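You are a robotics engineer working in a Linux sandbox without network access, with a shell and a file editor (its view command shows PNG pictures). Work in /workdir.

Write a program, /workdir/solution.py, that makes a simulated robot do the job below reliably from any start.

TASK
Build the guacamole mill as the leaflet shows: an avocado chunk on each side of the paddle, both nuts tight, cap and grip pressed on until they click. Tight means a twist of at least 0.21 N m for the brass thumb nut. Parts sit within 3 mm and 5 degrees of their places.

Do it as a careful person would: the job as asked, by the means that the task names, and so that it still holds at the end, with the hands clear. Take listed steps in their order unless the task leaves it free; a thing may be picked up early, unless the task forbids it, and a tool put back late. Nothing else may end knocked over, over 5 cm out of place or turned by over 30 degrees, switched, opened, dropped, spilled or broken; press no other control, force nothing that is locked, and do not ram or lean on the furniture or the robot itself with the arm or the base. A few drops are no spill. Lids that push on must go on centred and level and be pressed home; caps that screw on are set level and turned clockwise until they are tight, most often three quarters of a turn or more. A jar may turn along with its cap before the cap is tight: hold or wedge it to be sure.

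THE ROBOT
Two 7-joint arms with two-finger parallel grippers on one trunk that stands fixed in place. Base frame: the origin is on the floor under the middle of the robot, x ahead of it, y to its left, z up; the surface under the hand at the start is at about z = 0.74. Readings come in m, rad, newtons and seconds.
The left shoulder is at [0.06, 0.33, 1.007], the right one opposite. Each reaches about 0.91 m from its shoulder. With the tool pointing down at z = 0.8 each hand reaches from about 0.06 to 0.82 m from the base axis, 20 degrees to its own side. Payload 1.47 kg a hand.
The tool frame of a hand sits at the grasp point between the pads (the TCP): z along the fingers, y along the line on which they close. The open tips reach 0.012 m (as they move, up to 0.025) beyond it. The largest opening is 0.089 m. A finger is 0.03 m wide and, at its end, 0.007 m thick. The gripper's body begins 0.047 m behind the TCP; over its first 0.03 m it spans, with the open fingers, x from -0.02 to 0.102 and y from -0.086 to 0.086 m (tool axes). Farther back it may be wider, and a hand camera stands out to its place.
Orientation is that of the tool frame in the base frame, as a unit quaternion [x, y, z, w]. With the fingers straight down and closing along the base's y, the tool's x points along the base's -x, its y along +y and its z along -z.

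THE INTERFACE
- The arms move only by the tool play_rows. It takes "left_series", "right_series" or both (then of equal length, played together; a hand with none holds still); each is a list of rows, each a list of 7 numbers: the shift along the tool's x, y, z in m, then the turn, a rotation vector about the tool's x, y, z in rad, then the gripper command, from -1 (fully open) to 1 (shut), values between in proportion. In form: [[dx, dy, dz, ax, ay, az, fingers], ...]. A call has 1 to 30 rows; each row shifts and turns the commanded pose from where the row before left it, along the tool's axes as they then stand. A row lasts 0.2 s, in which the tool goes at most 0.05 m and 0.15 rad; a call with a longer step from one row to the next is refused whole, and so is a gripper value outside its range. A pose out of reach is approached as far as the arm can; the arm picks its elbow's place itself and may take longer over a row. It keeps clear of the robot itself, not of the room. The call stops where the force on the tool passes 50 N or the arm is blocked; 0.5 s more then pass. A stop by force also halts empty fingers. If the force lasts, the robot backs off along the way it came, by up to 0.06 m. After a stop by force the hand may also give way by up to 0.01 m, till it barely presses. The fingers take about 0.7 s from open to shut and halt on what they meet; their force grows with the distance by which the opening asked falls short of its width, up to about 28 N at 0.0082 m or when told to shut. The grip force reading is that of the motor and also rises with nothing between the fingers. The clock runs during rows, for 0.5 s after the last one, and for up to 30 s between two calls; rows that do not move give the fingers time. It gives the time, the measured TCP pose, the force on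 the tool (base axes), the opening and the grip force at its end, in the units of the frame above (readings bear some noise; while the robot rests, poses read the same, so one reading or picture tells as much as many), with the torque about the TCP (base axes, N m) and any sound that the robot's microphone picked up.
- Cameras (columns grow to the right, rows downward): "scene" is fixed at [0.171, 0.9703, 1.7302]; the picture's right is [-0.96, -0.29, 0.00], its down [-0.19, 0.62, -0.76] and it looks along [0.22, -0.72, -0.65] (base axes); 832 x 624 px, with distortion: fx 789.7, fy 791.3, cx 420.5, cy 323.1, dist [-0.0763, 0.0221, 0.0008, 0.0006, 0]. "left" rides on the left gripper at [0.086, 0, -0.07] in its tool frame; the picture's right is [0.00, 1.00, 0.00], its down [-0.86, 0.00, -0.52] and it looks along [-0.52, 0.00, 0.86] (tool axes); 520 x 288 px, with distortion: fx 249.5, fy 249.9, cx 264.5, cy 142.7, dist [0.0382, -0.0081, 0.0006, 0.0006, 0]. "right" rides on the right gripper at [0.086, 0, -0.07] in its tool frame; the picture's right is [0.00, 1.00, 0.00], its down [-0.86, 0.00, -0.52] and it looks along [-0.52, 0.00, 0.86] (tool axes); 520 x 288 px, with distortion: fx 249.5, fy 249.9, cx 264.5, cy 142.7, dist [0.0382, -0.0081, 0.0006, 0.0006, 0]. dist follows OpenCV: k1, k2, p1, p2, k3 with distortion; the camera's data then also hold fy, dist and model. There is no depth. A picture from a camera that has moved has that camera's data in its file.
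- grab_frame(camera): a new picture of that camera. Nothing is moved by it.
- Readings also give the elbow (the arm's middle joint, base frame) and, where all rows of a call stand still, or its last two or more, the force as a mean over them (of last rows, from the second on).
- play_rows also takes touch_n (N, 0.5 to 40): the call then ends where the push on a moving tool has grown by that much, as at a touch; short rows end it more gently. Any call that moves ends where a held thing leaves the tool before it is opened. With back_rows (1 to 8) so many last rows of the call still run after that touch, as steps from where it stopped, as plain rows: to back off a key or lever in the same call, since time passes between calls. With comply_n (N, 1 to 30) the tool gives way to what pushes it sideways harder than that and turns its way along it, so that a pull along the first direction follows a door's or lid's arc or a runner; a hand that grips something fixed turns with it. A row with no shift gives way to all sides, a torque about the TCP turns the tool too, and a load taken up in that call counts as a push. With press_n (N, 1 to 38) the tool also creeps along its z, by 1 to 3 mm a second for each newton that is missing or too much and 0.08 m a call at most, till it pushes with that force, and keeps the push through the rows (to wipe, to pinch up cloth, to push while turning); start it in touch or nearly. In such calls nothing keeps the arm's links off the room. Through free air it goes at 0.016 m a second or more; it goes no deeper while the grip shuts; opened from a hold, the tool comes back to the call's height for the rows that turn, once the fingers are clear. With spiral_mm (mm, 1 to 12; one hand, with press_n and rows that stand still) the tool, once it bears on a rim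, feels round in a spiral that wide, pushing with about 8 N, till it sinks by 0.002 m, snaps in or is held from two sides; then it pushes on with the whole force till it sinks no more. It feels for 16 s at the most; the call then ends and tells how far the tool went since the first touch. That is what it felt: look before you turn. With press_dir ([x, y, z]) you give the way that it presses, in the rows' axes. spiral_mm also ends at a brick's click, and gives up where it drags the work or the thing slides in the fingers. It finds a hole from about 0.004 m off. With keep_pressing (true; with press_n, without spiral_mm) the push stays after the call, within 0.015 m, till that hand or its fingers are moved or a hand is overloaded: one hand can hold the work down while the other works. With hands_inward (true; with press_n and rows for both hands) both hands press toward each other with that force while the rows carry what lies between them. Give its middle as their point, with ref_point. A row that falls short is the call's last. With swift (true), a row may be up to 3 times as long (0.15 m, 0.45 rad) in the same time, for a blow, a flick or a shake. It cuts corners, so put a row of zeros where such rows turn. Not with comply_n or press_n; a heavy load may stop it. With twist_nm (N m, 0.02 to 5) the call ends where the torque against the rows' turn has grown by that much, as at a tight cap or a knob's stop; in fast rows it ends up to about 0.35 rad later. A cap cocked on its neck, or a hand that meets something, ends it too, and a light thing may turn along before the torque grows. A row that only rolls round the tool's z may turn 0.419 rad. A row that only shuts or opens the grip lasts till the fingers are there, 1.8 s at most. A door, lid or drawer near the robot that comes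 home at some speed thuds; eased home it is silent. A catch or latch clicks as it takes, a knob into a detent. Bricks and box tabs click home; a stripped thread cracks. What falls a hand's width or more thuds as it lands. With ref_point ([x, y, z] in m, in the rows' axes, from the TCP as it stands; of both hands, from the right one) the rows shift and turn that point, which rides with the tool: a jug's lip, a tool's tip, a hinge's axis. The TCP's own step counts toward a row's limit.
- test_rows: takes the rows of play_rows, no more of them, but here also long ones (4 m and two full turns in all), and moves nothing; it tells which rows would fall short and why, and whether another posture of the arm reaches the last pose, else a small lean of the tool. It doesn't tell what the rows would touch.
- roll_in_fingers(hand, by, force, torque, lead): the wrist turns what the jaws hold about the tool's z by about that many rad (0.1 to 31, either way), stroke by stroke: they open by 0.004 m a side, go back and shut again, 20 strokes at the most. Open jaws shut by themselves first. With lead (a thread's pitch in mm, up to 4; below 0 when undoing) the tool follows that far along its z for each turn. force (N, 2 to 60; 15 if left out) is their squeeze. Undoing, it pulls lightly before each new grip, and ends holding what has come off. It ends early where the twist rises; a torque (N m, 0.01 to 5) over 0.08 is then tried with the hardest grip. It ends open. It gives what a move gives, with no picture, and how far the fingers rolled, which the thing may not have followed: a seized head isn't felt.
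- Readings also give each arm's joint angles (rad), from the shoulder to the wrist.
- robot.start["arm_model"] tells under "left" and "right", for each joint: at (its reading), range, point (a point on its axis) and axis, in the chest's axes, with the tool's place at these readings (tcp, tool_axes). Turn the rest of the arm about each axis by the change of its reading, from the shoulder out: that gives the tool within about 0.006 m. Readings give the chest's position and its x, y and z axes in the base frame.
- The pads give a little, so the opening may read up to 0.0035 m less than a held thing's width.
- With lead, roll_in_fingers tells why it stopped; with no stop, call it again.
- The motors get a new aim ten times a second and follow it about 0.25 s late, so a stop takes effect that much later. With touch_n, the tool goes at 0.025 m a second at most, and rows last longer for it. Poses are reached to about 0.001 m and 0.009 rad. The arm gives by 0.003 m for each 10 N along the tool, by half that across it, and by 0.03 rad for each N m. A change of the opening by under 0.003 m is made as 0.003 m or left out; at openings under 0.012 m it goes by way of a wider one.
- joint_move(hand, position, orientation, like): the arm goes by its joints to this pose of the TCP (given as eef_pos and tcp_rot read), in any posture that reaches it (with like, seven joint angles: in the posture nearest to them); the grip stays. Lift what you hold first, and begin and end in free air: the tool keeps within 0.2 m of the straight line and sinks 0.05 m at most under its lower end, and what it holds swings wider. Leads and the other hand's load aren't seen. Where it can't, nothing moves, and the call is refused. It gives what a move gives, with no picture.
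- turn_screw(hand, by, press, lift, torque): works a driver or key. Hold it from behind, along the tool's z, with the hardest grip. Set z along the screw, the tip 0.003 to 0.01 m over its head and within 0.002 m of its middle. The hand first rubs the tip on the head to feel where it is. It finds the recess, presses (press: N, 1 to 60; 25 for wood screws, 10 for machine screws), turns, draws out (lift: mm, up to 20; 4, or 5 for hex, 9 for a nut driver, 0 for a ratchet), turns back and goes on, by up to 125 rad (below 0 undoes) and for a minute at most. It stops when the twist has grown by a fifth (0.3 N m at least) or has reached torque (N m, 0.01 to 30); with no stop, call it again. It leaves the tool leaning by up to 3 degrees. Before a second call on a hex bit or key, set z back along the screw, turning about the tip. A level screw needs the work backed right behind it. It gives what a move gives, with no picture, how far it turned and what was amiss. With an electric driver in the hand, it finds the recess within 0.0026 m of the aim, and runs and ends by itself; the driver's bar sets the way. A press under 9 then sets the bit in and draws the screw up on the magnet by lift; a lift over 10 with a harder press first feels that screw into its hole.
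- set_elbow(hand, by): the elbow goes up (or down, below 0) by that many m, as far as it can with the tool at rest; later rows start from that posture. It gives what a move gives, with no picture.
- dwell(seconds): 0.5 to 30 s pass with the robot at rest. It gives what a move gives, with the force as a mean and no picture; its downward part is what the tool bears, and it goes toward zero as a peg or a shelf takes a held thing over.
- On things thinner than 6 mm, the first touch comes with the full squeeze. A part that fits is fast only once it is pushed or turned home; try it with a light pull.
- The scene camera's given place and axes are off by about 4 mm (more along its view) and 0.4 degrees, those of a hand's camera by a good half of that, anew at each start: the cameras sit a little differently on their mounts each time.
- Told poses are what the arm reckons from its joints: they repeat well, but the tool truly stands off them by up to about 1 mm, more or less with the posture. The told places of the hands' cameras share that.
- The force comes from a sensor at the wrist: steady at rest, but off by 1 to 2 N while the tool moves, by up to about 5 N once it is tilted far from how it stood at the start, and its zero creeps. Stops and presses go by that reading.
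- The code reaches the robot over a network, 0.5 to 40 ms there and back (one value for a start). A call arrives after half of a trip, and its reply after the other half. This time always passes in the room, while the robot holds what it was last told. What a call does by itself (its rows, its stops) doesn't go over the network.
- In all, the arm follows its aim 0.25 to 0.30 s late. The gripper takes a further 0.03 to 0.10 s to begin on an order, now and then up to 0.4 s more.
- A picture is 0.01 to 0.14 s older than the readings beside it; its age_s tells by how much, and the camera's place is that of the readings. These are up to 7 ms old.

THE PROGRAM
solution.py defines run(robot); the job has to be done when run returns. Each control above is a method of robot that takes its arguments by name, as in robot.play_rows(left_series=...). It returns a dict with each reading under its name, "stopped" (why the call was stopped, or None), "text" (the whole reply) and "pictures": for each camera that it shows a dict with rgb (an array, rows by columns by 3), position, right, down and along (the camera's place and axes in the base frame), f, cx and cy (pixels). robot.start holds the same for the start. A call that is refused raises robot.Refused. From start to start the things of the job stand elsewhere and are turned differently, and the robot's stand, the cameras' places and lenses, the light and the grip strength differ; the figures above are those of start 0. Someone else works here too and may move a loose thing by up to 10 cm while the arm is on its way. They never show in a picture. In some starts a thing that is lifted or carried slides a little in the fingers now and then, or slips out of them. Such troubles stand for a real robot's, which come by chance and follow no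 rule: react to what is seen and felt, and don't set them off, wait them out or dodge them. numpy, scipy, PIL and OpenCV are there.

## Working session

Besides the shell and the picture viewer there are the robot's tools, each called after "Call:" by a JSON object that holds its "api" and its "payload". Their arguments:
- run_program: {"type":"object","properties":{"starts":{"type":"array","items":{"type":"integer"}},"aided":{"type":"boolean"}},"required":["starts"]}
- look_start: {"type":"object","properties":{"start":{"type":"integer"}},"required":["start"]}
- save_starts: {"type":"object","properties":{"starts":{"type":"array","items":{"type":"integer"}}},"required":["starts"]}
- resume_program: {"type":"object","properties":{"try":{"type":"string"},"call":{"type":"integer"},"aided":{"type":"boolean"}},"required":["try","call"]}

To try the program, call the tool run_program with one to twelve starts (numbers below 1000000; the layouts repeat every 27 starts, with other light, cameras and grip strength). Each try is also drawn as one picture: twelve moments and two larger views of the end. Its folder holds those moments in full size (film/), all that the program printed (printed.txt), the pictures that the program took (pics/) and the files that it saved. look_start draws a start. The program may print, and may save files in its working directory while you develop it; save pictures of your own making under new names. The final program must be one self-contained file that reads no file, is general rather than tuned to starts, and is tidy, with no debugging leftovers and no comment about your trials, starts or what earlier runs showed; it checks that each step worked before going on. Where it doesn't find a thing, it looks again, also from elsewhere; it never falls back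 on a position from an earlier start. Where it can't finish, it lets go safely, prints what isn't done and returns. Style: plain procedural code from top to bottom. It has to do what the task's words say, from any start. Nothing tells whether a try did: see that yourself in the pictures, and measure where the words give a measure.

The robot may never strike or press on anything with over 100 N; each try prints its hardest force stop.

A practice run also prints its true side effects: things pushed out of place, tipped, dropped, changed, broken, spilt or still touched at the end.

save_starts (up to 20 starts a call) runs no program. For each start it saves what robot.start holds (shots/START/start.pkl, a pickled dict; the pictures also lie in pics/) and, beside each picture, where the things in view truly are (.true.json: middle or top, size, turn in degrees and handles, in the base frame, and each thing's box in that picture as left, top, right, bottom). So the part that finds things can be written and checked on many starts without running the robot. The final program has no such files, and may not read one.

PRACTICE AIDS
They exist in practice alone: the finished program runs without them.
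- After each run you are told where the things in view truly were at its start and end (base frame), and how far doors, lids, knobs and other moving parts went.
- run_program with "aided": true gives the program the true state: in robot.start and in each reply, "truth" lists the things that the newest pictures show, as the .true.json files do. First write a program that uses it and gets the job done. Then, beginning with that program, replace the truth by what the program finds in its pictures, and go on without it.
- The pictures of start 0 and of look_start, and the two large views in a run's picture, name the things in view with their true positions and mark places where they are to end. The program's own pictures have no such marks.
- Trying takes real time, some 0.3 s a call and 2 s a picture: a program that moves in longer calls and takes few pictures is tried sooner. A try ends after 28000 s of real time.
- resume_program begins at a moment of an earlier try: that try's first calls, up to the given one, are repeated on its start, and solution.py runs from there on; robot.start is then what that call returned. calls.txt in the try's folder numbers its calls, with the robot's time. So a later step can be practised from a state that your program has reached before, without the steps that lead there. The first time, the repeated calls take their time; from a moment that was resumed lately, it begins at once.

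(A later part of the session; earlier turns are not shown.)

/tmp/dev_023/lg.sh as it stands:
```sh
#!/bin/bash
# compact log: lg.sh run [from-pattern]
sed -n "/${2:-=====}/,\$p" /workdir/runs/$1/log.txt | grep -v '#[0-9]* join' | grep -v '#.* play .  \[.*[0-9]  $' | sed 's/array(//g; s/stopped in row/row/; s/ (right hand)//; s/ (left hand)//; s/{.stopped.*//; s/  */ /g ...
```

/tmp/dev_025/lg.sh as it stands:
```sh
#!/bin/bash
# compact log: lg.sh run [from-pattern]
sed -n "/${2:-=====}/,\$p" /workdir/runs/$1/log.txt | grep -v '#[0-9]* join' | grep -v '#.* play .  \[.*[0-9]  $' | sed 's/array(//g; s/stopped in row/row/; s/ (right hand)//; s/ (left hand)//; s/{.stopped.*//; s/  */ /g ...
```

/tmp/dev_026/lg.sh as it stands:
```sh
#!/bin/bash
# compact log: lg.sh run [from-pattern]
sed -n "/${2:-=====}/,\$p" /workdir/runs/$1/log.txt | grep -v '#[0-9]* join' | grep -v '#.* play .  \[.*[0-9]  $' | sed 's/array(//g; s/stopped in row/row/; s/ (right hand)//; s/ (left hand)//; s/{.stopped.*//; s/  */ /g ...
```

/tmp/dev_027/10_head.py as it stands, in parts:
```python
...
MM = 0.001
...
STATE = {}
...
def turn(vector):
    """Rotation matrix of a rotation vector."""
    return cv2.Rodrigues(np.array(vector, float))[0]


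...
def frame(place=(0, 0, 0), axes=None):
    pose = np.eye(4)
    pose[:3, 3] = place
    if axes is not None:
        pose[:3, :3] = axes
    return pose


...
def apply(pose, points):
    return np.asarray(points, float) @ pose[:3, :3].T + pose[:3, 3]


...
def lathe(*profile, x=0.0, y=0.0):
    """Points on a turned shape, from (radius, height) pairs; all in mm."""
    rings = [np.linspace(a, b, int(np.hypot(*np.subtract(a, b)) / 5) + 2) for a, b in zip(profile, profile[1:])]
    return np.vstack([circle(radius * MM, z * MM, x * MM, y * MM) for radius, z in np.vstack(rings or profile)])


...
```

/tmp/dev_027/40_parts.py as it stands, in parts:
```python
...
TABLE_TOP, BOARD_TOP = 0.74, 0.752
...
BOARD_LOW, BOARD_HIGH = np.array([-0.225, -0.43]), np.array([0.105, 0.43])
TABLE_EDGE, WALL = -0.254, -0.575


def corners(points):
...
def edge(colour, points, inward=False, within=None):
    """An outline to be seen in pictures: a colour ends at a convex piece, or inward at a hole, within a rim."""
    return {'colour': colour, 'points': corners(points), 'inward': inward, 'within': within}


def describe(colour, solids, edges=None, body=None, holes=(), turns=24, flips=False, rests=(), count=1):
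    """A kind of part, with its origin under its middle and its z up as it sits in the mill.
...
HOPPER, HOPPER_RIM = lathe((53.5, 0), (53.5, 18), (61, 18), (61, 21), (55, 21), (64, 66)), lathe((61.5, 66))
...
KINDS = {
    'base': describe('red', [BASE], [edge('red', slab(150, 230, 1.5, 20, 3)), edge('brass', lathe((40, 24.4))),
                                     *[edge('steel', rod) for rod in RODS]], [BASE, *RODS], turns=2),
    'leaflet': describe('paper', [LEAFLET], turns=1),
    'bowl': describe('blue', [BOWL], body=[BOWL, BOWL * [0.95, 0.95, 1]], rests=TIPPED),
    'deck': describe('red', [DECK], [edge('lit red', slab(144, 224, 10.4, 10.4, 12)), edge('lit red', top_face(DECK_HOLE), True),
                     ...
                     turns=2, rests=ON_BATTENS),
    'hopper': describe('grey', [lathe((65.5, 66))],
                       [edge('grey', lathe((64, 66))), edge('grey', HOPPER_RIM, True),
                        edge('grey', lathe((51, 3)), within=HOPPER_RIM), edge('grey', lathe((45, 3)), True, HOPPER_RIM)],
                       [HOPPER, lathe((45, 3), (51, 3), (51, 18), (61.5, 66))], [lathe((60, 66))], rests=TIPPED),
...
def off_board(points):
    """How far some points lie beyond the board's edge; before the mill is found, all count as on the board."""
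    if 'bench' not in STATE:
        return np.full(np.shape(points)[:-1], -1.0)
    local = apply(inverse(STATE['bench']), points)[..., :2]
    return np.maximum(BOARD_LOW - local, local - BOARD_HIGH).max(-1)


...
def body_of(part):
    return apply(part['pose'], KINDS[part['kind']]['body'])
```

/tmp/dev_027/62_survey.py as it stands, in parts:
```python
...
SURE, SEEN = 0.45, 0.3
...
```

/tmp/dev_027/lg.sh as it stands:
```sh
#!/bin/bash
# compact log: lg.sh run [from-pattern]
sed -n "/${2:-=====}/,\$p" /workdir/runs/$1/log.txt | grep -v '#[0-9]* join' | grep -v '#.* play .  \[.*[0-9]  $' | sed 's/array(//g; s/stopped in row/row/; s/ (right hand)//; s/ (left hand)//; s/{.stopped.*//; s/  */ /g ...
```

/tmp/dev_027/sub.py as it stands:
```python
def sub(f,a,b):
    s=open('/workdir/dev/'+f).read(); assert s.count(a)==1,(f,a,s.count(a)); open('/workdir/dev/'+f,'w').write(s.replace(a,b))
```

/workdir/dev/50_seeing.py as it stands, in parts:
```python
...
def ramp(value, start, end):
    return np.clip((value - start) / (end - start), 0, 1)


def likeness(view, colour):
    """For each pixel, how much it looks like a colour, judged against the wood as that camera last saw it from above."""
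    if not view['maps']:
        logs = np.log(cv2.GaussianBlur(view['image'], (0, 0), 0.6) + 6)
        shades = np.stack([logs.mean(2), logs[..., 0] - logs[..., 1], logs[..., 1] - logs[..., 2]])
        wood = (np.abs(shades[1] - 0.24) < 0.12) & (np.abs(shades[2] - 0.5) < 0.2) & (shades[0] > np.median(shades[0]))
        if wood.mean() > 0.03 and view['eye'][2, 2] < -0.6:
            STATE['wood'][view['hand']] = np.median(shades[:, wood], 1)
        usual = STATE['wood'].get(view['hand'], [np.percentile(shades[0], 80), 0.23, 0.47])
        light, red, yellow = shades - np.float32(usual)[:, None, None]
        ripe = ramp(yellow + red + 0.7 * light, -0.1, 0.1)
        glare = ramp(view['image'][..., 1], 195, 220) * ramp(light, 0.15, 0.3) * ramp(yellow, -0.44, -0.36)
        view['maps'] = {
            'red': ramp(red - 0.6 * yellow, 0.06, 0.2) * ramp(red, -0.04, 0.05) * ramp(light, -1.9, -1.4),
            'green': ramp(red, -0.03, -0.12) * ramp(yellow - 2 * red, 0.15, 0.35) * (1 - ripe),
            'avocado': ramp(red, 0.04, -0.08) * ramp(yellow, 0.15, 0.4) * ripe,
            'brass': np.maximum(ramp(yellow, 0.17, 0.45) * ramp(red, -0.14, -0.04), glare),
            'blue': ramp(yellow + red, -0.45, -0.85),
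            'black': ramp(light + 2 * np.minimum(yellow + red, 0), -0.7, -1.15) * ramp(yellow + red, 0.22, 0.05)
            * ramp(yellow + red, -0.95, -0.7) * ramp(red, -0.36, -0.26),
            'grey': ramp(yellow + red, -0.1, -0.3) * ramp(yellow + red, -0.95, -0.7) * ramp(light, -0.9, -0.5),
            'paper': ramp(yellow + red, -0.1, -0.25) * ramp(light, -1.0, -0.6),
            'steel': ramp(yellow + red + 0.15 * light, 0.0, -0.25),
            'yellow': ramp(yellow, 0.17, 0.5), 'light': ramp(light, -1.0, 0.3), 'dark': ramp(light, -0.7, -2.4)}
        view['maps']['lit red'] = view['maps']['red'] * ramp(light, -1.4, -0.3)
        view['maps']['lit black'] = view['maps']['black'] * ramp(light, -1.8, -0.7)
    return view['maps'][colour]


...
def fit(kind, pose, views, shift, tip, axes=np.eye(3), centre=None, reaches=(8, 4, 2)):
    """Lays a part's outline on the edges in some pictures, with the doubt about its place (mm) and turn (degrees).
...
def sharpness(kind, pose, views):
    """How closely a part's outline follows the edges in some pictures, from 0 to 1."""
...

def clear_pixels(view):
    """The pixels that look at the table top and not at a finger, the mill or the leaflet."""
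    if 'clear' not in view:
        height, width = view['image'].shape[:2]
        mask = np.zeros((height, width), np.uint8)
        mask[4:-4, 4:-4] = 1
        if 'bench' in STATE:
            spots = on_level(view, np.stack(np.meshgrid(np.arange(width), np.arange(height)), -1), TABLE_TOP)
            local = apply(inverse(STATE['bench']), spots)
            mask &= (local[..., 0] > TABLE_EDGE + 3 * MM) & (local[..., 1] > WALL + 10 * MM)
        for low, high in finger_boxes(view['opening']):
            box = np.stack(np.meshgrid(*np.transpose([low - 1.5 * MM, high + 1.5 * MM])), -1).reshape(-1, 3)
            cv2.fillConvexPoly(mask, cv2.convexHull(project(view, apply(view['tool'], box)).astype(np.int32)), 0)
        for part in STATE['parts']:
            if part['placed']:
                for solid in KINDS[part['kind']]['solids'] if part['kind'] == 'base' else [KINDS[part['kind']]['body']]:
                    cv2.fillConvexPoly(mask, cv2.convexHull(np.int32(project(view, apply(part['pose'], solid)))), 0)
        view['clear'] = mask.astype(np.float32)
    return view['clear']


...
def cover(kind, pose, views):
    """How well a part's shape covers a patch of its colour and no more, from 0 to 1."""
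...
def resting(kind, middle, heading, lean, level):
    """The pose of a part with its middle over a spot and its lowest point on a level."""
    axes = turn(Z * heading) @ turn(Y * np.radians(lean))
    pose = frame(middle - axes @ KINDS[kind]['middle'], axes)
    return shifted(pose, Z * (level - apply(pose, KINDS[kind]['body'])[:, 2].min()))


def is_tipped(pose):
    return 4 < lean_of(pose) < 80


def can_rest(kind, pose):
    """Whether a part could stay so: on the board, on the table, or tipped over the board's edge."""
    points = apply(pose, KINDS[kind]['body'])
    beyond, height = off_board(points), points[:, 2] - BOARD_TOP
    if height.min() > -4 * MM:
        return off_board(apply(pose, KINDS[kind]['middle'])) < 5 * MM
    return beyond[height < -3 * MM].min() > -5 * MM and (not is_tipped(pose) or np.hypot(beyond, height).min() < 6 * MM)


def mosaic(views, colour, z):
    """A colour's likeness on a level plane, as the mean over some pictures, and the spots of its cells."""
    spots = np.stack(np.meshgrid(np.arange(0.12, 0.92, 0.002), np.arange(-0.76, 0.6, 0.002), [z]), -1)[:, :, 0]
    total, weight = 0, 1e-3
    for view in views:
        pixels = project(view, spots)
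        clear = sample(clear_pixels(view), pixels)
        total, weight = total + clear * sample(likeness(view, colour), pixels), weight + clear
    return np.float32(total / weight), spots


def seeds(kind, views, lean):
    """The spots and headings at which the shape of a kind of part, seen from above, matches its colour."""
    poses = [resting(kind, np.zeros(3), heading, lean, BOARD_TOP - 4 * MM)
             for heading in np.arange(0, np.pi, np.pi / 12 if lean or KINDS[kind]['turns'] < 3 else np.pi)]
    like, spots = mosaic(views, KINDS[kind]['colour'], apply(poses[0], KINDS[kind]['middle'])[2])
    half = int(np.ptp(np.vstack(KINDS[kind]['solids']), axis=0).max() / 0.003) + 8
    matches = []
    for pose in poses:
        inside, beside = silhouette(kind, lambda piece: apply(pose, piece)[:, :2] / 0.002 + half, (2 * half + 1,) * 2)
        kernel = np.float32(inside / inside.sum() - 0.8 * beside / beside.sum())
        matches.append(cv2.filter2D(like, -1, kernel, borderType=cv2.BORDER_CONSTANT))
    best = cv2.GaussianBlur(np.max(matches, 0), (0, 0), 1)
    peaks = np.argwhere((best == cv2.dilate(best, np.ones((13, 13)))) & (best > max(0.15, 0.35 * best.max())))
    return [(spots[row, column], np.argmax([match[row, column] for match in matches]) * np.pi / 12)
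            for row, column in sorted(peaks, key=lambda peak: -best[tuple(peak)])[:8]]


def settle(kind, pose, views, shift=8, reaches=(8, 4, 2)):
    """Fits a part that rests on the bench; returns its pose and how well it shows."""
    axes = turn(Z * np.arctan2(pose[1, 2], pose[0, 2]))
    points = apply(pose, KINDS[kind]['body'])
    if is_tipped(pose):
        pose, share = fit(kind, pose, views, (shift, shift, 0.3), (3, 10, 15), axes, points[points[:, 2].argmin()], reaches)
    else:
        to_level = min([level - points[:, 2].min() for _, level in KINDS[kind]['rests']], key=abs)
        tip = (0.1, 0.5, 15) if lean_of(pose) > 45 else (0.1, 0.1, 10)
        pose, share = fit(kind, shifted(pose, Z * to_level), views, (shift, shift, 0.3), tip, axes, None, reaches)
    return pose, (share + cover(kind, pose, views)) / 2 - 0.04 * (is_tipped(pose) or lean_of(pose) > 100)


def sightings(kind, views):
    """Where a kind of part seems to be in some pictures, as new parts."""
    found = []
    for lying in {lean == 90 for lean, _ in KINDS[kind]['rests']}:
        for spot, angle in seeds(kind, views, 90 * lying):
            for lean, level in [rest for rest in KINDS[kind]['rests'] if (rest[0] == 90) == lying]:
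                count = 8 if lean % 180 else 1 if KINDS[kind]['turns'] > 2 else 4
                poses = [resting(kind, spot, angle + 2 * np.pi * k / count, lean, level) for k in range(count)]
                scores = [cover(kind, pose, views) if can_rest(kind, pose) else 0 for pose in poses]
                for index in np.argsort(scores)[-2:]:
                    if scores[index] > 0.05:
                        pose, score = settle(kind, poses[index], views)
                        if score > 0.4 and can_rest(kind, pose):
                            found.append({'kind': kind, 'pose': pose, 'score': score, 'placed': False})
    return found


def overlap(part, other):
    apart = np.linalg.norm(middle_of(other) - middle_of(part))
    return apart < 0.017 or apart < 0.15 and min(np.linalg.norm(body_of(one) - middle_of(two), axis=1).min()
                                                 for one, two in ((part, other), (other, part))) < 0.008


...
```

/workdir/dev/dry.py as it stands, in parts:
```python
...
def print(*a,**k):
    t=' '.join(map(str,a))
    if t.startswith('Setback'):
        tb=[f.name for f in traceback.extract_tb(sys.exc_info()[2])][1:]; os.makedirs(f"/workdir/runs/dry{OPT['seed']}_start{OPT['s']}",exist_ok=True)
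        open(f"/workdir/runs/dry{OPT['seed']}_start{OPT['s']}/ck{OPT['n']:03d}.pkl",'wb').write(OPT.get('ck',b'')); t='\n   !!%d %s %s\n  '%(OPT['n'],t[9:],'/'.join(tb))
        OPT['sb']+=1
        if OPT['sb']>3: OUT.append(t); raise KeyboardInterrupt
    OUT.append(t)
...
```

View /workdir/m.png

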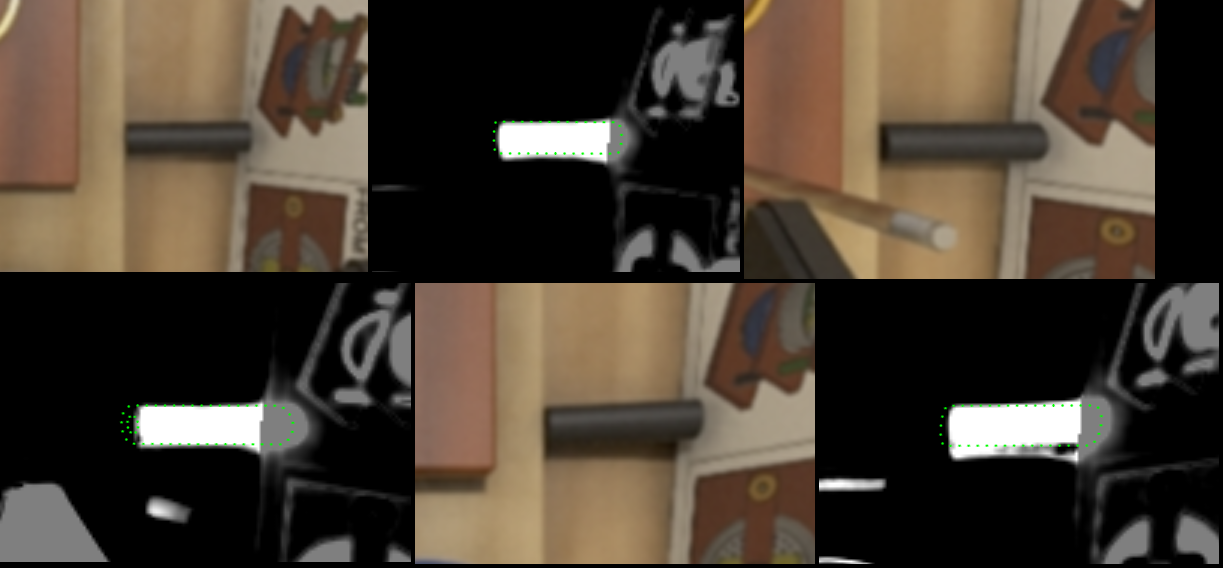

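```bash
cd /workdir; python3 - <<'E'
exec(open('/workdir/dev/sub.py').read())
sub('50_seeing.py',"""            'paper': ramp""","""            'bright steel': ramp(yellow + red, -0.2, -0.45) * ramp(yellow + red, -1.1, -0.85) * ramp(light, -0.9, -0.5),
            'paper': ramp""")
sub('40_parts.py',"""    'hopper': describe('grey', [lathe((65.5, 66))],
                       [edge('grey', lathe((64, 66))), edge('grey', HOPPER_RIM, True),
                        edge('grey', lathe((51, 3)), within=HOPPER_RIM), edge('grey', lathe((45, 3)), True, HOPPER_RIM)],""",
"""    'hopper': describe('tin', [lathe((65.5, 66))],
                       [edge('tin', lathe((64, 66))), edge('tin', HOPPER_RIM, True),
                        edge('tin', lathe((51, 3)), within=HOPPER_RIM), edge('tin', lathe((45, 3)), True, HOPPER_RIM)],""")
sub('50_seeing.py',"'bright steel'","'tin'")
sub('50_seeing.py','''def can_rest(kind, pose):''','''def can_rest(kind, pose, slack=5 * MM):''')
sub('50_seeing.py','''        return off_board(apply(pose, KINDS[kind]['middle'])) < 5 * MM
    return beyond[height < -3 * MM].min() > -5 * MM and (not is_tipped(pose) or np.hypot(beyond, height).min() < 6 * MM)''',
'''        return off_board(apply(pose, KINDS[kind]['middle'])) < slack
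    return beyond[height < -3 * MM].min() > -slack and (not is_tipped(pose) or np.hypot(beyond, height).min() < slack + MM)''')
sub('50_seeing.py','''if can_rest(kind, pose) else 0 for pose in poses]''','''if can_rest(kind, pose, 10 * MM) else 0 for pose in poses]''')
E
grep -n "slipped\|does not sit\|keeps shifting" runs/02[2-7]_*/log.txt | cut -c1-150
```

```text
runs/025_start113/log.txt:1333:1676.4 SETBACK the bridge does not sit in the fingers as it should
runs/025_start84/log.txt:112: 113.5 SETBACK the long spacer does not sit in the fingers as it should
runs/025_start84/log.txt:239: 270.6 SETBACK the long spacer does not sit in the fingers as it should
```

```bash
cd /workdir; cat dev/lg.sh; for d in runs/02[2-7]_*; do echo "$d $(tail -1 $d/log.txt | cut -c1-8) $(grep -c SETBACK $d/log.txt) $(grep '=====' $d/log.txt | tail -1 | cut -c1-60)"; done
```

```text
#!/bin/bash
# compact log: lg.sh run from-call to-call   (A=1: all moves too)
awk -v a=${2:-0} -v b=${3:-99999} '{if(match($0,/ #[0-9]+ /)) n=substr($0,RSTART+2,RLENGTH-3)+0} n>=a && n<=b' /workdir/runs/$1/log.txt | if [ -n "$A" ]; then cat; else grep -v '#[0-9]* join.*[0-9]  $' | grep -v '#.* play .  \[.*[0-9]  $' | grep -v '#[0-9]* look'; fi | sed 's/array(//g; s/np.float64//g; s/stopped in row/row/; s/ (right hand)//; s/ (left hand)//; s/{.stopped.*//; s/  */ /g; s/ real [0-9]*//' | cut -c1-${W:-170}
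runs/022_start6 1245.9 m 0 1177.2 ===== grip checkpoint 611
runs/023_start57  785.4 # 7  746.3 ===== short spacer checkpoint 527 real 60709
runs/023_start65 1629.1 # 9 1603.9 ===== grip checkpoint 883 real 62791
runs/023_start68 1325.3 # 11 1307.8 ===== nut checkpoint 768 real 62130
runs/023_start72  289.3 # 7  249.0 ===== long spacer checkpoint 55 real 59864
runs/024_start107  156.2 R 0  105.8 ===== nut checkpoint 56 real 64888
runs/024_start81  115.7 R 0   55.2 ===== nut checkpoint 25 real 64780
runs/024_start82  115.4 R 0   51.3 ===== nut checkpoint 24 real 64820
runs/024_start86  107.0 R 0   54.5 ===== nut checkpoint 25 real 64834
runs/024_start88   98.3 R 0   52.0 ===== nut checkpoint 25 real 64779
runs/024_start92  105.2 R 0   53.1 ===== nut checkpoint 25 real 64830
runs/024_start95  156.1 R 0  105.0 ===== nut checkpoint 57 real 64929
runs/024_start97  102.7 R 0   56.7 ===== nut checkpoint 25 real 64785
runs/025_start113 1858.3 # 9 1689.5 ===== bridge checkpoint 1230 real 69774
runs/025_start84  574.4 # 7  496.9 ===== long spacer checkpoint 281 real 66536
runs/025_start93 1376.8 # 5 1372.5 ===== grip checkpoint 738 real 68198
runs/025_start99  248.5 # 7  206.2 ===== long spacer checkpoint 54 real 65606
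runs/026_start113 1839.8 # 12 1819.4 ===== cap checkpoint 878 real 75938
runs/026_start140 2093.9 # 8 2045.3 ===== cap checkpoint 1015 real 76203
runs/026_start84 1653.0 # 7 1595.1 ===== grip checkpoint 696 real 75136
runs/026_start99 2084.4 # 8 2011.6 ===== chunk checkpoint 1069 real 75726
runs/027_start108  988.7 # 9  898.8 ===== paddle checkpoint 503 real 79102
runs/027_start126  977.2 # 7  917.4 ===== chunk checkpoint 510 real 79220
runs/027_start134 1036.9 # 8  951.2 ===== paddle checkpoint 531 real 79302
runs/027_start167 1700.2 # 5 1695.1 ===== grip checkpoint 791 real 80756
```

```bash
cd /workdir; for d in runs/02[5-7]_*; do echo "== $d"; grep SETBACK $d/log.txt | cut -c1-130 | head -13; done
```

```text
== runs/025_start113
 143.1 SETBACK the long spacer does not go into its place
 425.1 SETBACK the fingers did not close on the sieve as they should
 849.1 SETBACK the bridge does not go into its place
1012.6 SETBACK the bridge does not go into its place
1258.2 SETBACK the bridge does not go into its place
1449.7 SETBACK the bridge does not go into its place
1629.3 SETBACK the bridge does not go into its place
1676.4 SETBACK the bridge does not sit in the fingers as it should
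1836.8 SETBACK the bridge does not go into its place
== runs/025_start84
 113.5 SETBACK the long spacer does not sit in the fingers as it should
 221.6 SETBACK the long spacer does not go into its place
 270.6 SETBACK the long spacer does not sit in the fingers as it should
 371.9 SETBACK the long spacer does not go into its place
 487.1 SETBACK the long spacer does not go into its place
 496.9 SETBACK the right hand was stopped in row 16 (right hand): the held thing left the tool; the commanded pose is now the meas
 559.4 SETBACK the right hand was stopped (right hand): the force on the tool passed its limit at 50 N (the readings are from afte
== runs/025_start93
 317.4 SETBACK no clear route for the left hand
 350.7 SETBACK no clear route for the left hand
 385.7 SETBACK no clear route for the left hand
 420.8 SETBACK no clear route for the left hand
 455.7 SETBACK no clear route for the left hand
== runs/025_start99
  62.2 SETBACK there is no way to move the long spacer aside
  85.7 SETBACK there is no way to move the long spacer aside
 114.4 SETBACK there is no way to move the long spacer aside
 145.8 SETBACK there is no way to move the long spacer aside
 178.0 SETBACK there is no way to move the long spacer aside
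 206.2 SETBACK there is no way to move the long spacer aside
 240.1 SETBACK there is no way to move the long spacer aside
== runs/026_start113
1028.5 SETBACK there is no way to move the nut aside
1043.0 SETBACK there is no way to move the nut aside
1057.4 SETBACK there is no way to move the nut aside
1071.9 SETBACK there is no way to move the nut aside
1432.6 SETBACK the crank does not find its way in
1725.0 SETBACK the cap does not click
1763.0 SETBACK there is no way to move the cap aside
1776.8 SETBACK there is no way to move the cap aside
1791.0 SETBACK there is no way to move the cap aside
1805.3 SETBACK there is no way to move the cap aside
1819.4 SETBACK there is no way to move the cap aside
1833.7 SETBACK there is no way to move the cap aside
== runs/026_start140
 377.2 SETBACK the hopper is no longer where it was
1319.9 SETBACK the cap does not click
1450.7 SETBACK the cap does not go into its place
1535.8 SETBACK the cap does not go into its place
1617.6 SETBACK the cap does not click
1669.7 SETBACK there is no room to set the cap down as it is held
1835.6 SETBACK there is no room to set the cap down as it is held
2081.3 SETBACK there is no room to set the cap down as it is held
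== runs/026_start84
1330.9 SETBACK there is no way to move the grip aside
1383.5 SETBACK there is no way to move the grip aside
1436.0 SETBACK there is no way to move the grip aside
1489.0 SETBACK there is no way to move the grip aside
1541.2 SETBACK there is no way to move the grip aside
1595.1 SETBACK there is no way to move the grip aside
1646.9 SETBACK there is no way to move the grip aside
== runs/026_start99
 346.8 SETBACK the deck meets nothing where it should go
 427.2 SETBACK the deck meets nothing where it should go
 564.6 SETBACK the deck does not go into its place
 640.4 SETBACK the deck meets nothing where it should go
 732.4 SETBACK the deck meets nothing where it should go
 803.5 SETBACK the deck meets nothing where it should go
 923.5 SETBACK no clear route for the left hand
2011.6 SETBACK the chunk has left the fingers
== runs/027_start108
 253.2 SETBACK the right hand was stopped in row 4 (right hand): the held thing left the tool; the commanded pose is now the measu
 341.9 SETBACK no clear route for the left hand
 485.8 SETBACK the right hand was stopped (right hand): the held thing left the tool; the commanded pose is now the measured one
 566.9 SETBACK no paddle is to be seen
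 650.5 SETBACK no paddle is to be seen
 734.5 SETBACK no paddle is to be seen
 816.3 SETBACK no paddle is to be seen
 898.8 SETBACK no paddle is to be seen
 984.2 SETBACK no paddle is to be seen
== runs/027_start126
 621.5 SETBACK no clear route for the right hand
 673.1 SETBACK no clear route for the right hand
 730.5 SETBACK no clear route for the right hand
 785.5 SETBACK no clear route for the right hand
 841.6 SETBACK no clear route for the right hand
 897.3 SETBACK no clear route for the right hand
 954.4 SETBACK no clear route for the right hand
== runs/027_start134
 179.2 SETBACK the fingers did not close on the bowl as they should
 520.0 SETBACK the paddle does not go into its place
 619.9 SETBACK no paddle is to be seen
 701.8 SETBACK no paddle is to be seen
 783.5 SETBACK no paddle is to be seen
 865.8 SETBACK no paddle is to be seen
 951.2 SETBACK no paddle is to be seen
1032.1 SETBACK no paddle is to be seen
== runs/027_start167
1385.4 SETBACK the left hand was short of its goal
1421.0 SETBACK the left hand was short of its goal
1457.5 SETBACK the left hand was short of its goal
1494.8 SETBACK the left hand was short of its goal
1530.6 SETBACK the left hand was short of its goal
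```

```bash
cd /workdir; for x in "025_start84 496.9" "027_start108 253.2" "027_start108 485.8" "026_start99 2011.6"; do set -- $x; echo "== $x"; n=$(grep -n "^ *$2 SETBACK" runs/$1/log.txt | cut -d: -f1); sed -n "$((n-13)),$((n))p" runs/$1/log.txt | sed 's/array(//g; s/np.float64//g; s/  */ /g; s/T \[[^]]*\]//' | cut -c1-170; done
```

```text
== 025_start84 496.9
 482.3 #271 play r {'touch_n': 4} [0.5583 0.0599 0.9492] F [-0.6, -1.1, 2.7]  w 0.0185 25.2 stopped in row 2 (right hand): TOUCH {'stopped in row 2 (right hand)': "the fo
 482.3 height 0.1017 [0.0029 0.0042]
 487.1 #272 play r {'touch_n': 12} [0.5588 0.0607 0.9483] F [-1.4, -1.4, 9.1]  w 0.0185 24.9 
 487.1 SETBACK the long spacer does not go into its place
 487.1 #273 look right
 487.1 #274 look left
 491.4 #275 play r {'touch_n': 6} [0.5578 0.0599 1.017 ] F [-0.5, -0.1, -0.2]  w 0.0185 25.4 
 491.4 #276 look right
 491.4 in hand 0.9 [ 0. -0. -0.] [-0.0368 -0.0021 -0.0074]
 491.4 in hand 0.9 [ 0.0002 -0. 0.0003] [-0.0466 0.0846 -0.0093]
 493.3 #277 play r [0.5581 0.0601 1.0421] F [-0.5, -0.2, -0.2]  w 0.0185 25.1 
 493.3 #278 joint_move REFUSED the robot refused a call: it found no way there; nothing moved
 496.9 #279 play r [ 0.6651 -0.1811 1.0056] F [-0.6, 0.3, -0.3]  w 0.0 20.7 stopped in row 16 (right hand): the held thing left the tool {'heard': 'thud', 'stopped in row
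 496.9 SETBACK the right hand was stopped in row 16 (right hand): the held thing left the tool; the commanded pose is now the measured one
== 027_start108 253.2
 242.5 #124 play r {'touch_n': 8} [ 0.4939 -0.0966 0.854 ] F [0.0, 0.4, 0.1]  w 0.014 0.1 
 243.3 #125 play r {'touch_n': 8} [ 0.4934 -0.097 0.8492] F [0.2, 0.6, -0.3]  w 0.014 0.0 
 244.4 #126 play r [ 0.4933 -0.0971 0.8491] F [0.3, 0.3, 0.0]  w 0.0521 0.0 
 244.4 #127 look right
 244.4 hover bridge 0.88 [-0.0003 -0.0007 -0. ] 0
 245.4 #128 play r [ 0.4939 -0.098 0.8341] F [0.1, 0.2, 0.3]  w 0.0521 0.1 
 247.4 #129 play r {'touch_n': 4} [ 0.4933 -0.0978 0.809 ] F [0.2, 0.3, 0.3]  w 0.0521 0.1 
 249.4 #130 play r {'touch_n': 4} [ 0.4933 -0.0978 0.7892] F [0.3, 0.4, 0.4]  w 0.0521 0.1 
 250.5 #131 play r [ 0.4933 -0.0978 0.7891] F [0.3, 0.6, 0.2]  w 0.03 27.5 
 250.5 #132 look right
 250.5 in hand 0.68 [-0.0001 -0.0003 0.0001] [ 0.0684 0.3094 -0.3497]
 251.9 #133 play r [ 0.4932 -0.098 0.8008] F [0.2, 0.4, -0.5]  w 0.03 27.8 
 253.2 #134 play r [ 0.4929 -0.0978 0.8484] F [0.3, 0.3, 0.1]  w 0.0 22.7 stopped in row 4 (right hand): the held thing left the tool {'stopped in row 4 (right hand)': 't
 253.2 SETBACK the right hand was stopped in row 4 (right hand): the held thing left the tool; the commanded pose is now the measured one
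== 027_start108 485.8
 473.3 #270 play r [ 0.5303 -0.4976 0.9122] F [0.5, -0.1, 0.4]  w 0.0328 0.1 
 473.3 #271 look right
 473.3 hover paddle 0.91 [-0.0011 0. 0.0001] 0
 474.4 #272 play r [ 0.5287 -0.4976 0.8969] F [0.5, -0.2, 0.4]  w 0.0328 0.0 
 476.3 #273 play r {'touch_n': 4} [ 0.5289 -0.4977 0.8711] F [0.7, -0.2, 0.5]  w 0.0328 0.2 
 478.2 #274 play r {'touch_n': 4} [ 0.5292 -0.4973 0.8512] F [0.5, 0.2, 0.4]  w 0.0328 0.1 
 479.4 #275 play r [ 0.5291 -0.4973 0.8512] F [0.3, 0.2, 0.5]  w 0.0101 27.7 
 479.4 #276 look right
 479.4 in hand 0.82 [ 0.0001 -0.0001 -0. ] [-0.0323 -0.0683 -0.1295]
 480.9 #277 play r [ 0.5289 -0.4977 0.8637] F [0.4, -0.3, -0.7]  w 0.0101 27.7 
 482.3 #278 play r [ 0.5293 -0.4976 0.9112] F [0.4, -0.6, -0.6]  w 0.0101 27.8 
 484.4 #279 play r [ 0.5286 -0.4979 1.0609] F [0.5, -0.2, -0.8]  w 0.0101 27.8 
 485.8 #280 join r [ 0.6154 -0.2566 1.0797] F [-0.4, 8.1, 0.1]  w 0.0 22.8 stopped (right hand): the held thing left the tool {'heard': 'thud', 'stopped (right hand)': 't
 485.8 SETBACK the right hand was stopped (right hand): the held thing left the tool; the commanded pose is now the measured one
== 026_start99 2011.6
1999.6 #1057 play l {'touch_n': 8} [0.514 0.097 0.8502] F [0.4, 0.0, -0.2]  w 0.0458 0.1 
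2000.5 #1058 play l [0.514 0.097 0.8502] F [0.3, 0.1, -0.1]  w 0.064 0.1 
2000.5 #1059 look left
2000.5 hover chunk 0.96 [ 0.0007 0.0006 -0.0004] 0
2001.5 #1060 play l [0.5148 0.0974 0.8352] F [-0.2, -0.1, 0.0]  w 0.064 0.1 
2003.5 #1061 play l {'touch_n': 4} [0.5142 0.0974 0.8095] F [0.0, -0.1, 0.0]  w 0.064 0.1 
2005.4 #1062 play l {'touch_n': 4} [0.5146 0.0975 0.7889] F [0.4, 0.2, -0.3]  w 0.064 0.1 
2006.6 #1063 play l [0.5146 0.0975 0.7891] F [0.3, 0.3, 0.0]  w 0.0403 0.8 
2006.6 #1064 look left
2006.6 in hand 0.74 [-0.0001 0.0005 -0. ] [ 0.3929 -0.0006 -0.1832]
2007.9 #1065 play l [0.5141 0.0976 0.8011] F [-0.2, -0.2, -0.7]  w 0.0403 0.8 
2009.3 #1066 play l [0.5144 0.0971 0.8491] F [-0.2, 0.1, -0.7]  w 0.0403 0.7 
2011.6 #1067 join l [0.4538 0.1963 0.8491] F [-0.2, -0.3, -0.8]  w 0.0403 0.2 
2011.6 SETBACK the chunk has left the fingers
```

```bash
cd /workdir; grep -h "close look" runs/02[5-7]_*/log.txt | python3 -c "
import sys,re,collections
D=collections.defaultdict(list)
for l in sys.stdin:
    k=re.search(r'close look (.*?) \[',l)[1]; s=[float(x) for x in re.findall(r'\((?:np.float64\()?(-?[0-9.]+)\)?, array',l)]
    if s: D[k].append(max(s))
import numpy as np
for k,v in D.items(): print(k,len(v),np.percentile(v,[0,10,50,90]).round(2))
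"; sed -n 80,120p dev/tool.py
```

```text
long spacer 42 [0.74 0.76 0.86 0.9 ]
bowl 12 [0.92 0.92 0.92 0.93]
bridge 22 [0.85 0.86 0.89 0.92]
deck 16 [0.78 0.79 0.84 0.86]
hopper 19 [0.53 0.59 0.66 0.68]
sieve 12 [0.64 0.73 0.78 0.82]
paddle 11 [0.   0.76 0.79 0.81]
chunk 57 [0.73 0.76 0.81 0.83]
short spacer 12 [0.87 0.89 0.92 0.94]
cap 84 [0.56 0.72 0.84 1.  ]
nut 48 [0.55 0.64 0.76 0.86]
crank 6 [0.81 0.84 0.87 0.88]
grip 46 [0.87 0.93 0.95 0.96]
        dl=min(lean_of(p['pose']),180-lean_of(p['pose']))-min(t['tilt'],180-t['tilt'])
        if np.abs(e).max()>3.5 or abs(dl)>6 or p['score']<0.5: o+=' %s(%.2f e%s L%d/%d)'%(p['kind'],p['score'],np.round(e).astype(int),lean_of(p['pose']),t['tilt'])
    for k in KINDS:
        n=sum(p['kind']==k for p in parts)
        if n<KINDS[k]['count'] and k!='leaflet': o+=' MISSING '+k
    return o
def setup(run,s):
    STATE.pop('bench',None); get_ready(Fake(s%27)); V=views(run)
    for v in V: v['truth']=v['rec']['truth']
    p=[p for p in sort_out(sightings('base',V[:2])+sightings('deck',V[:2]),[]) if p['kind']=='base'][0]
    p.update(pose=p['pose'] @ frame(axes=turn(Z * np.pi * (p['pose'][0, 0] < 0))), placed=True)
    STATE['parts'],STATE['bench']=[p],p['pose']
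    for v in V: v.pop('clear',None)
    return V
def overlay(V,parts,scale=1.2):
    ims=[]
    for v in V:
        im=show(v,scale)
        for p in parts: draw(im,v,p['kind'],p['pose'],scale)
        ims.append(im)
    return ims
def why(hand,poses,openings,points,rise):
    poses=np.array(poses); angles,good=postures(hand,poses); above,ga=postures(hand,[shifted(p,Z*rise) for p in poses],angles); ag=arm_gaps(hand,angles,points)
    for i,p in enumerate(poses):
        B=hand_boxes(openings[0]); gs=[min(gap_to(points,shifted(p,Z*h),b[None]) for h in np.linspace(0,rise,3)) for b in B]
        print('   hd %4.0f tilt %2.0f'%(np.degrees(np.arctan2(p[1,0],p[0,0])),180-lean_of(p)),good[i],ga[i],angles[i].round(2),'dq %.2f arm %.3f head %.4f gap %.4f box %d'%(np.abs(above[i]-angles[i]).max(),ag[i],min(headroom(p[None],hand_boxes(o))[0] for o in openings),min(gs),np.argmin(gs)))
def build_to(last):
    for kind in PLACES:
        if kind==last: return
        for n in range(KINDS[kind]['count']):
            L=loose(kind)
            if L: STATE['parts']=[p for p in STATE['parts'] if p is not L[0]]
            STATE['parts'].append({'kind':kind,'pose':places(kind)[n],'placed':True,'score':1,'place':n})
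def at(run,n,start=None):
    v=load(f'/workdir/runs/{run}/v{n:03d}.pkl'); r=v['rec']
    if 'robot' not in STATE: get_ready(Fake(int(run.split('start')[1])%27))
    STATE['parts'],STATE['held']=r['parts'],r['held']; STATE['battens']=r.get('battens') or []; STATE['wood'].update(r.get('wood') or {})
    STATE['bench']=r['bench'] if r.get('bench') is not None else r['parts'][0]['pose']
    return v
def pic(run,n,scale=1.2,model=True):
    v=at(run,n); im=show(v,scale)
```

```bash
cd /workdir; cp -r dev /tmp/dev_029; python3 - <<'E'
exec(open('/workdir/dev/sub.py').read())
sub('50_seeing.py','''def clear_pixels(view):
    """The pixels that look at the table top and not at a finger, the mill or the leaflet."""
''','''def clear_pixels(view):
    """The pixels that look at the table top and not at a finger, the leaflet or the mill, or its parts of the colour sought."""
''')
sub('50_seeing.py','''            if part['placed']:
                for solid in''','''            if part['placed'] and (part['kind'] == 'leaflet' or view.get('sought') in (None, KINDS[part['kind']]['colour'])):
                for solid in''')
sub('50_seeing.py','''def mosaic(views, colour, z):
    """A colour's likeness on a level plane, as the mean over some pictures, and the spots of its cells."""
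    spots = np.stack(np.meshgrid(np.arange(0.12, 0.92, 0.002), np.arange(-0.76, 0.6, 0.002), [z]), -1)[:, :, 0]
''','''def mosaic(views, colour, z, area):
    """A colour's likeness on a level plane, as the mean over some pictures, and the spots of its cells."""
    spots = np.stack(np.meshgrid(*[np.arange(low, high, 0.002) for low, high in np.transpose(area)], [z]), -1)[:, :, 0]
''')
sub('50_seeing.py','''def seeds(kind, views, lean):
    """The spots and headings at which the shape of a kind of part, seen from above, matches its colour."""
    poses = [resting(kind, np.zeros(3), heading, lean, BOARD_TOP - 4 * MM)
''','''def seeds(kind, views, lean, level=BOARD_TOP - 4 * MM, area=WORK_AREA):
    """The spots and headings at which the shape of a kind of part, seen from above, matches its colour, and how well."""
    poses = [resting(kind, np.zeros(3), heading, lean, level)
''')
sub('50_seeing.py','''apply(poses[0], KINDS[kind]['middle'])[2])
''','''apply(poses[0], KINDS[kind]['middle'])[2], area)
''')
sub('50_seeing.py','''for match in matches]) * np.pi / 12)
''','''for match in matches]) * np.pi / 12, best[row, column])
''')
sub('50_seeing.py','''        for spot, angle in seeds(''','''        for spot, angle, _ in seeds(''')
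sub('40_parts.py','''TABLE_EDGE, WALL = -0.254, -0.575
''','''TABLE_EDGE, WALL = -0.254, -0.575
WORK_AREA = ((0.12, -0.76), (0.92, 0.6))
''')
sub('50_seeing.py','''    if is_tipped(pose):
        pose, share = fit(kind, pose, views, (shift, shift, 0.3), (3, 10, 15), axes, points[points[:, 2].argmin()], reaches)
    else:
        to_level = min([level - points[:, 2].min() for _, level in KINDS[kind]['rests']], key=abs)
''','''    to_level = min([level - points[:, 2].min() for _, level in KINDS[kind]['rests']], key=abs)
    if is_tipped(pose) or abs(to_level) > 3.5 * MM:
        pose, share = fit(kind, pose, views, (shift, shift, 0.3), (3, 10, 15), axes, points[points[:, 2].argmin()], reaches)
    else:
''')
sub('50_seeing.py','''def overlap(part, other):''','''def askew_part(kind, spot, angle, views):
    """A new part near a spot, in the pose in which it shows best in some pictures, however it lies or leans."""
    angles = np.arange(8) * np.pi / 4
    turns = [turn(Z * (angle + heading)) @ turn(Y * lean) for heading in angles for lean in angles[:5 if KINDS[kind]['turns'] > 1 else 8]]
    poses = sorted([frame(spot - axes @ KINDS[kind]['middle'], axes) for axes in turns], key=lambda pose: -cover(kind, pose, views))
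    poses = [fit(kind, pose, views, (8, 8, 12), (20, 20, 20), reaches=(12, 7, 4, 2))[0] for pose in poses[:20]]
    poses = [fit(kind, pose, views, (3, 3, 3), (8, 8, 8), reaches=(3, 2))[0] for pose in poses]
    scores = [0.7 * sharpness(kind, pose, views) + 0.4 * cover(kind, pose, views) for pose in poses]
    return {'kind': kind, 'pose': poses[np.argmax(scores)], 'score': max(scores), 'placed': False, 'askew': True}


def askew_sightings(kind, views, area=WORK_AREA):
    """Where a kind of part seems to be if it may lean on something or lie on the mill, from pictures of several sides."""
    views = [{**{key: value for key, value in view.items() if key != 'clear'}, 'sought': KINDS[kind]['colour']} for view in views]
    starts = [seed for level in TABLE_TOP + np.arange(12) * 0.02 for lean in (0, 90) for seed in seeds(kind, views, lean, level, area)]
    taken = [body_of(part) for part in STATE['parts'] if part['score'] > SURE and not part['placed']]
    found = []
    for spot, angle, _ in sorted(starts, key=lambda seed: -seed[2]):
        if len(found) < 4 and all(np.linalg.norm(points - spot, axis=1).min() > 0.012 for points in taken):
            found.append(askew_part(kind, spot, angle, views))
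            taken.append(spot[None])
    return [part for part in found if part['score'] > SURE and body_of(part)[:, 2].min() > TABLE_TOP - 4 * MM]


def overlap(part, other):''')
E
grep -n "SURE" dev/*.py | head -30
```

```text
dev/50_seeing.py:295:    taken = [body_of(part) for part in STATE['parts'] if part['score'] > SURE and not part['placed']]
dev/50_seeing.py:301:    return [part for part in found if part['score'] > SURE and body_of(part)[:, 2].min() > TABLE_TOP - 4 * MM]
dev/62_survey.py:8:SURE, SEEN = 0.45, 0.3
dev/62_survey.py:70:            part['pose'] = pose if part['score'] > SURE else part['pose']
dev/62_survey.py:73:        known = sum(part['kind'] == kind and part['score'] > SURE for part in STATE['parts'])
dev/70_steps.py:9:    seen = [part for part in loose(kind) if part['score'] > SURE and np.linalg.norm(middle_of(part) - spot) < 0.025]
dev/70_steps.py:75:            known = sorted([part for part in loose(kind) if part['score'] > SURE], key=lambda part: lean_of(part['pose']))
dev/75_job.py:59:    if sum(other['score'] > SURE for other in loose(kind)) > count:
dev/75_job.py:61:    STATE['parts'] = [other for other in STATE['parts'] if other['placed'] or other['score'] > SURE] + [part]
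dev/x_survey.py:10:    print({k: sum(p['kind'] == k for p in STATE['parts']) - KINDS[k]['count'] for k in PLACES if sum(p['kind'] == k and p['score'] > SURE for p in STATE['parts']) != KINDS[k]['count']})
```

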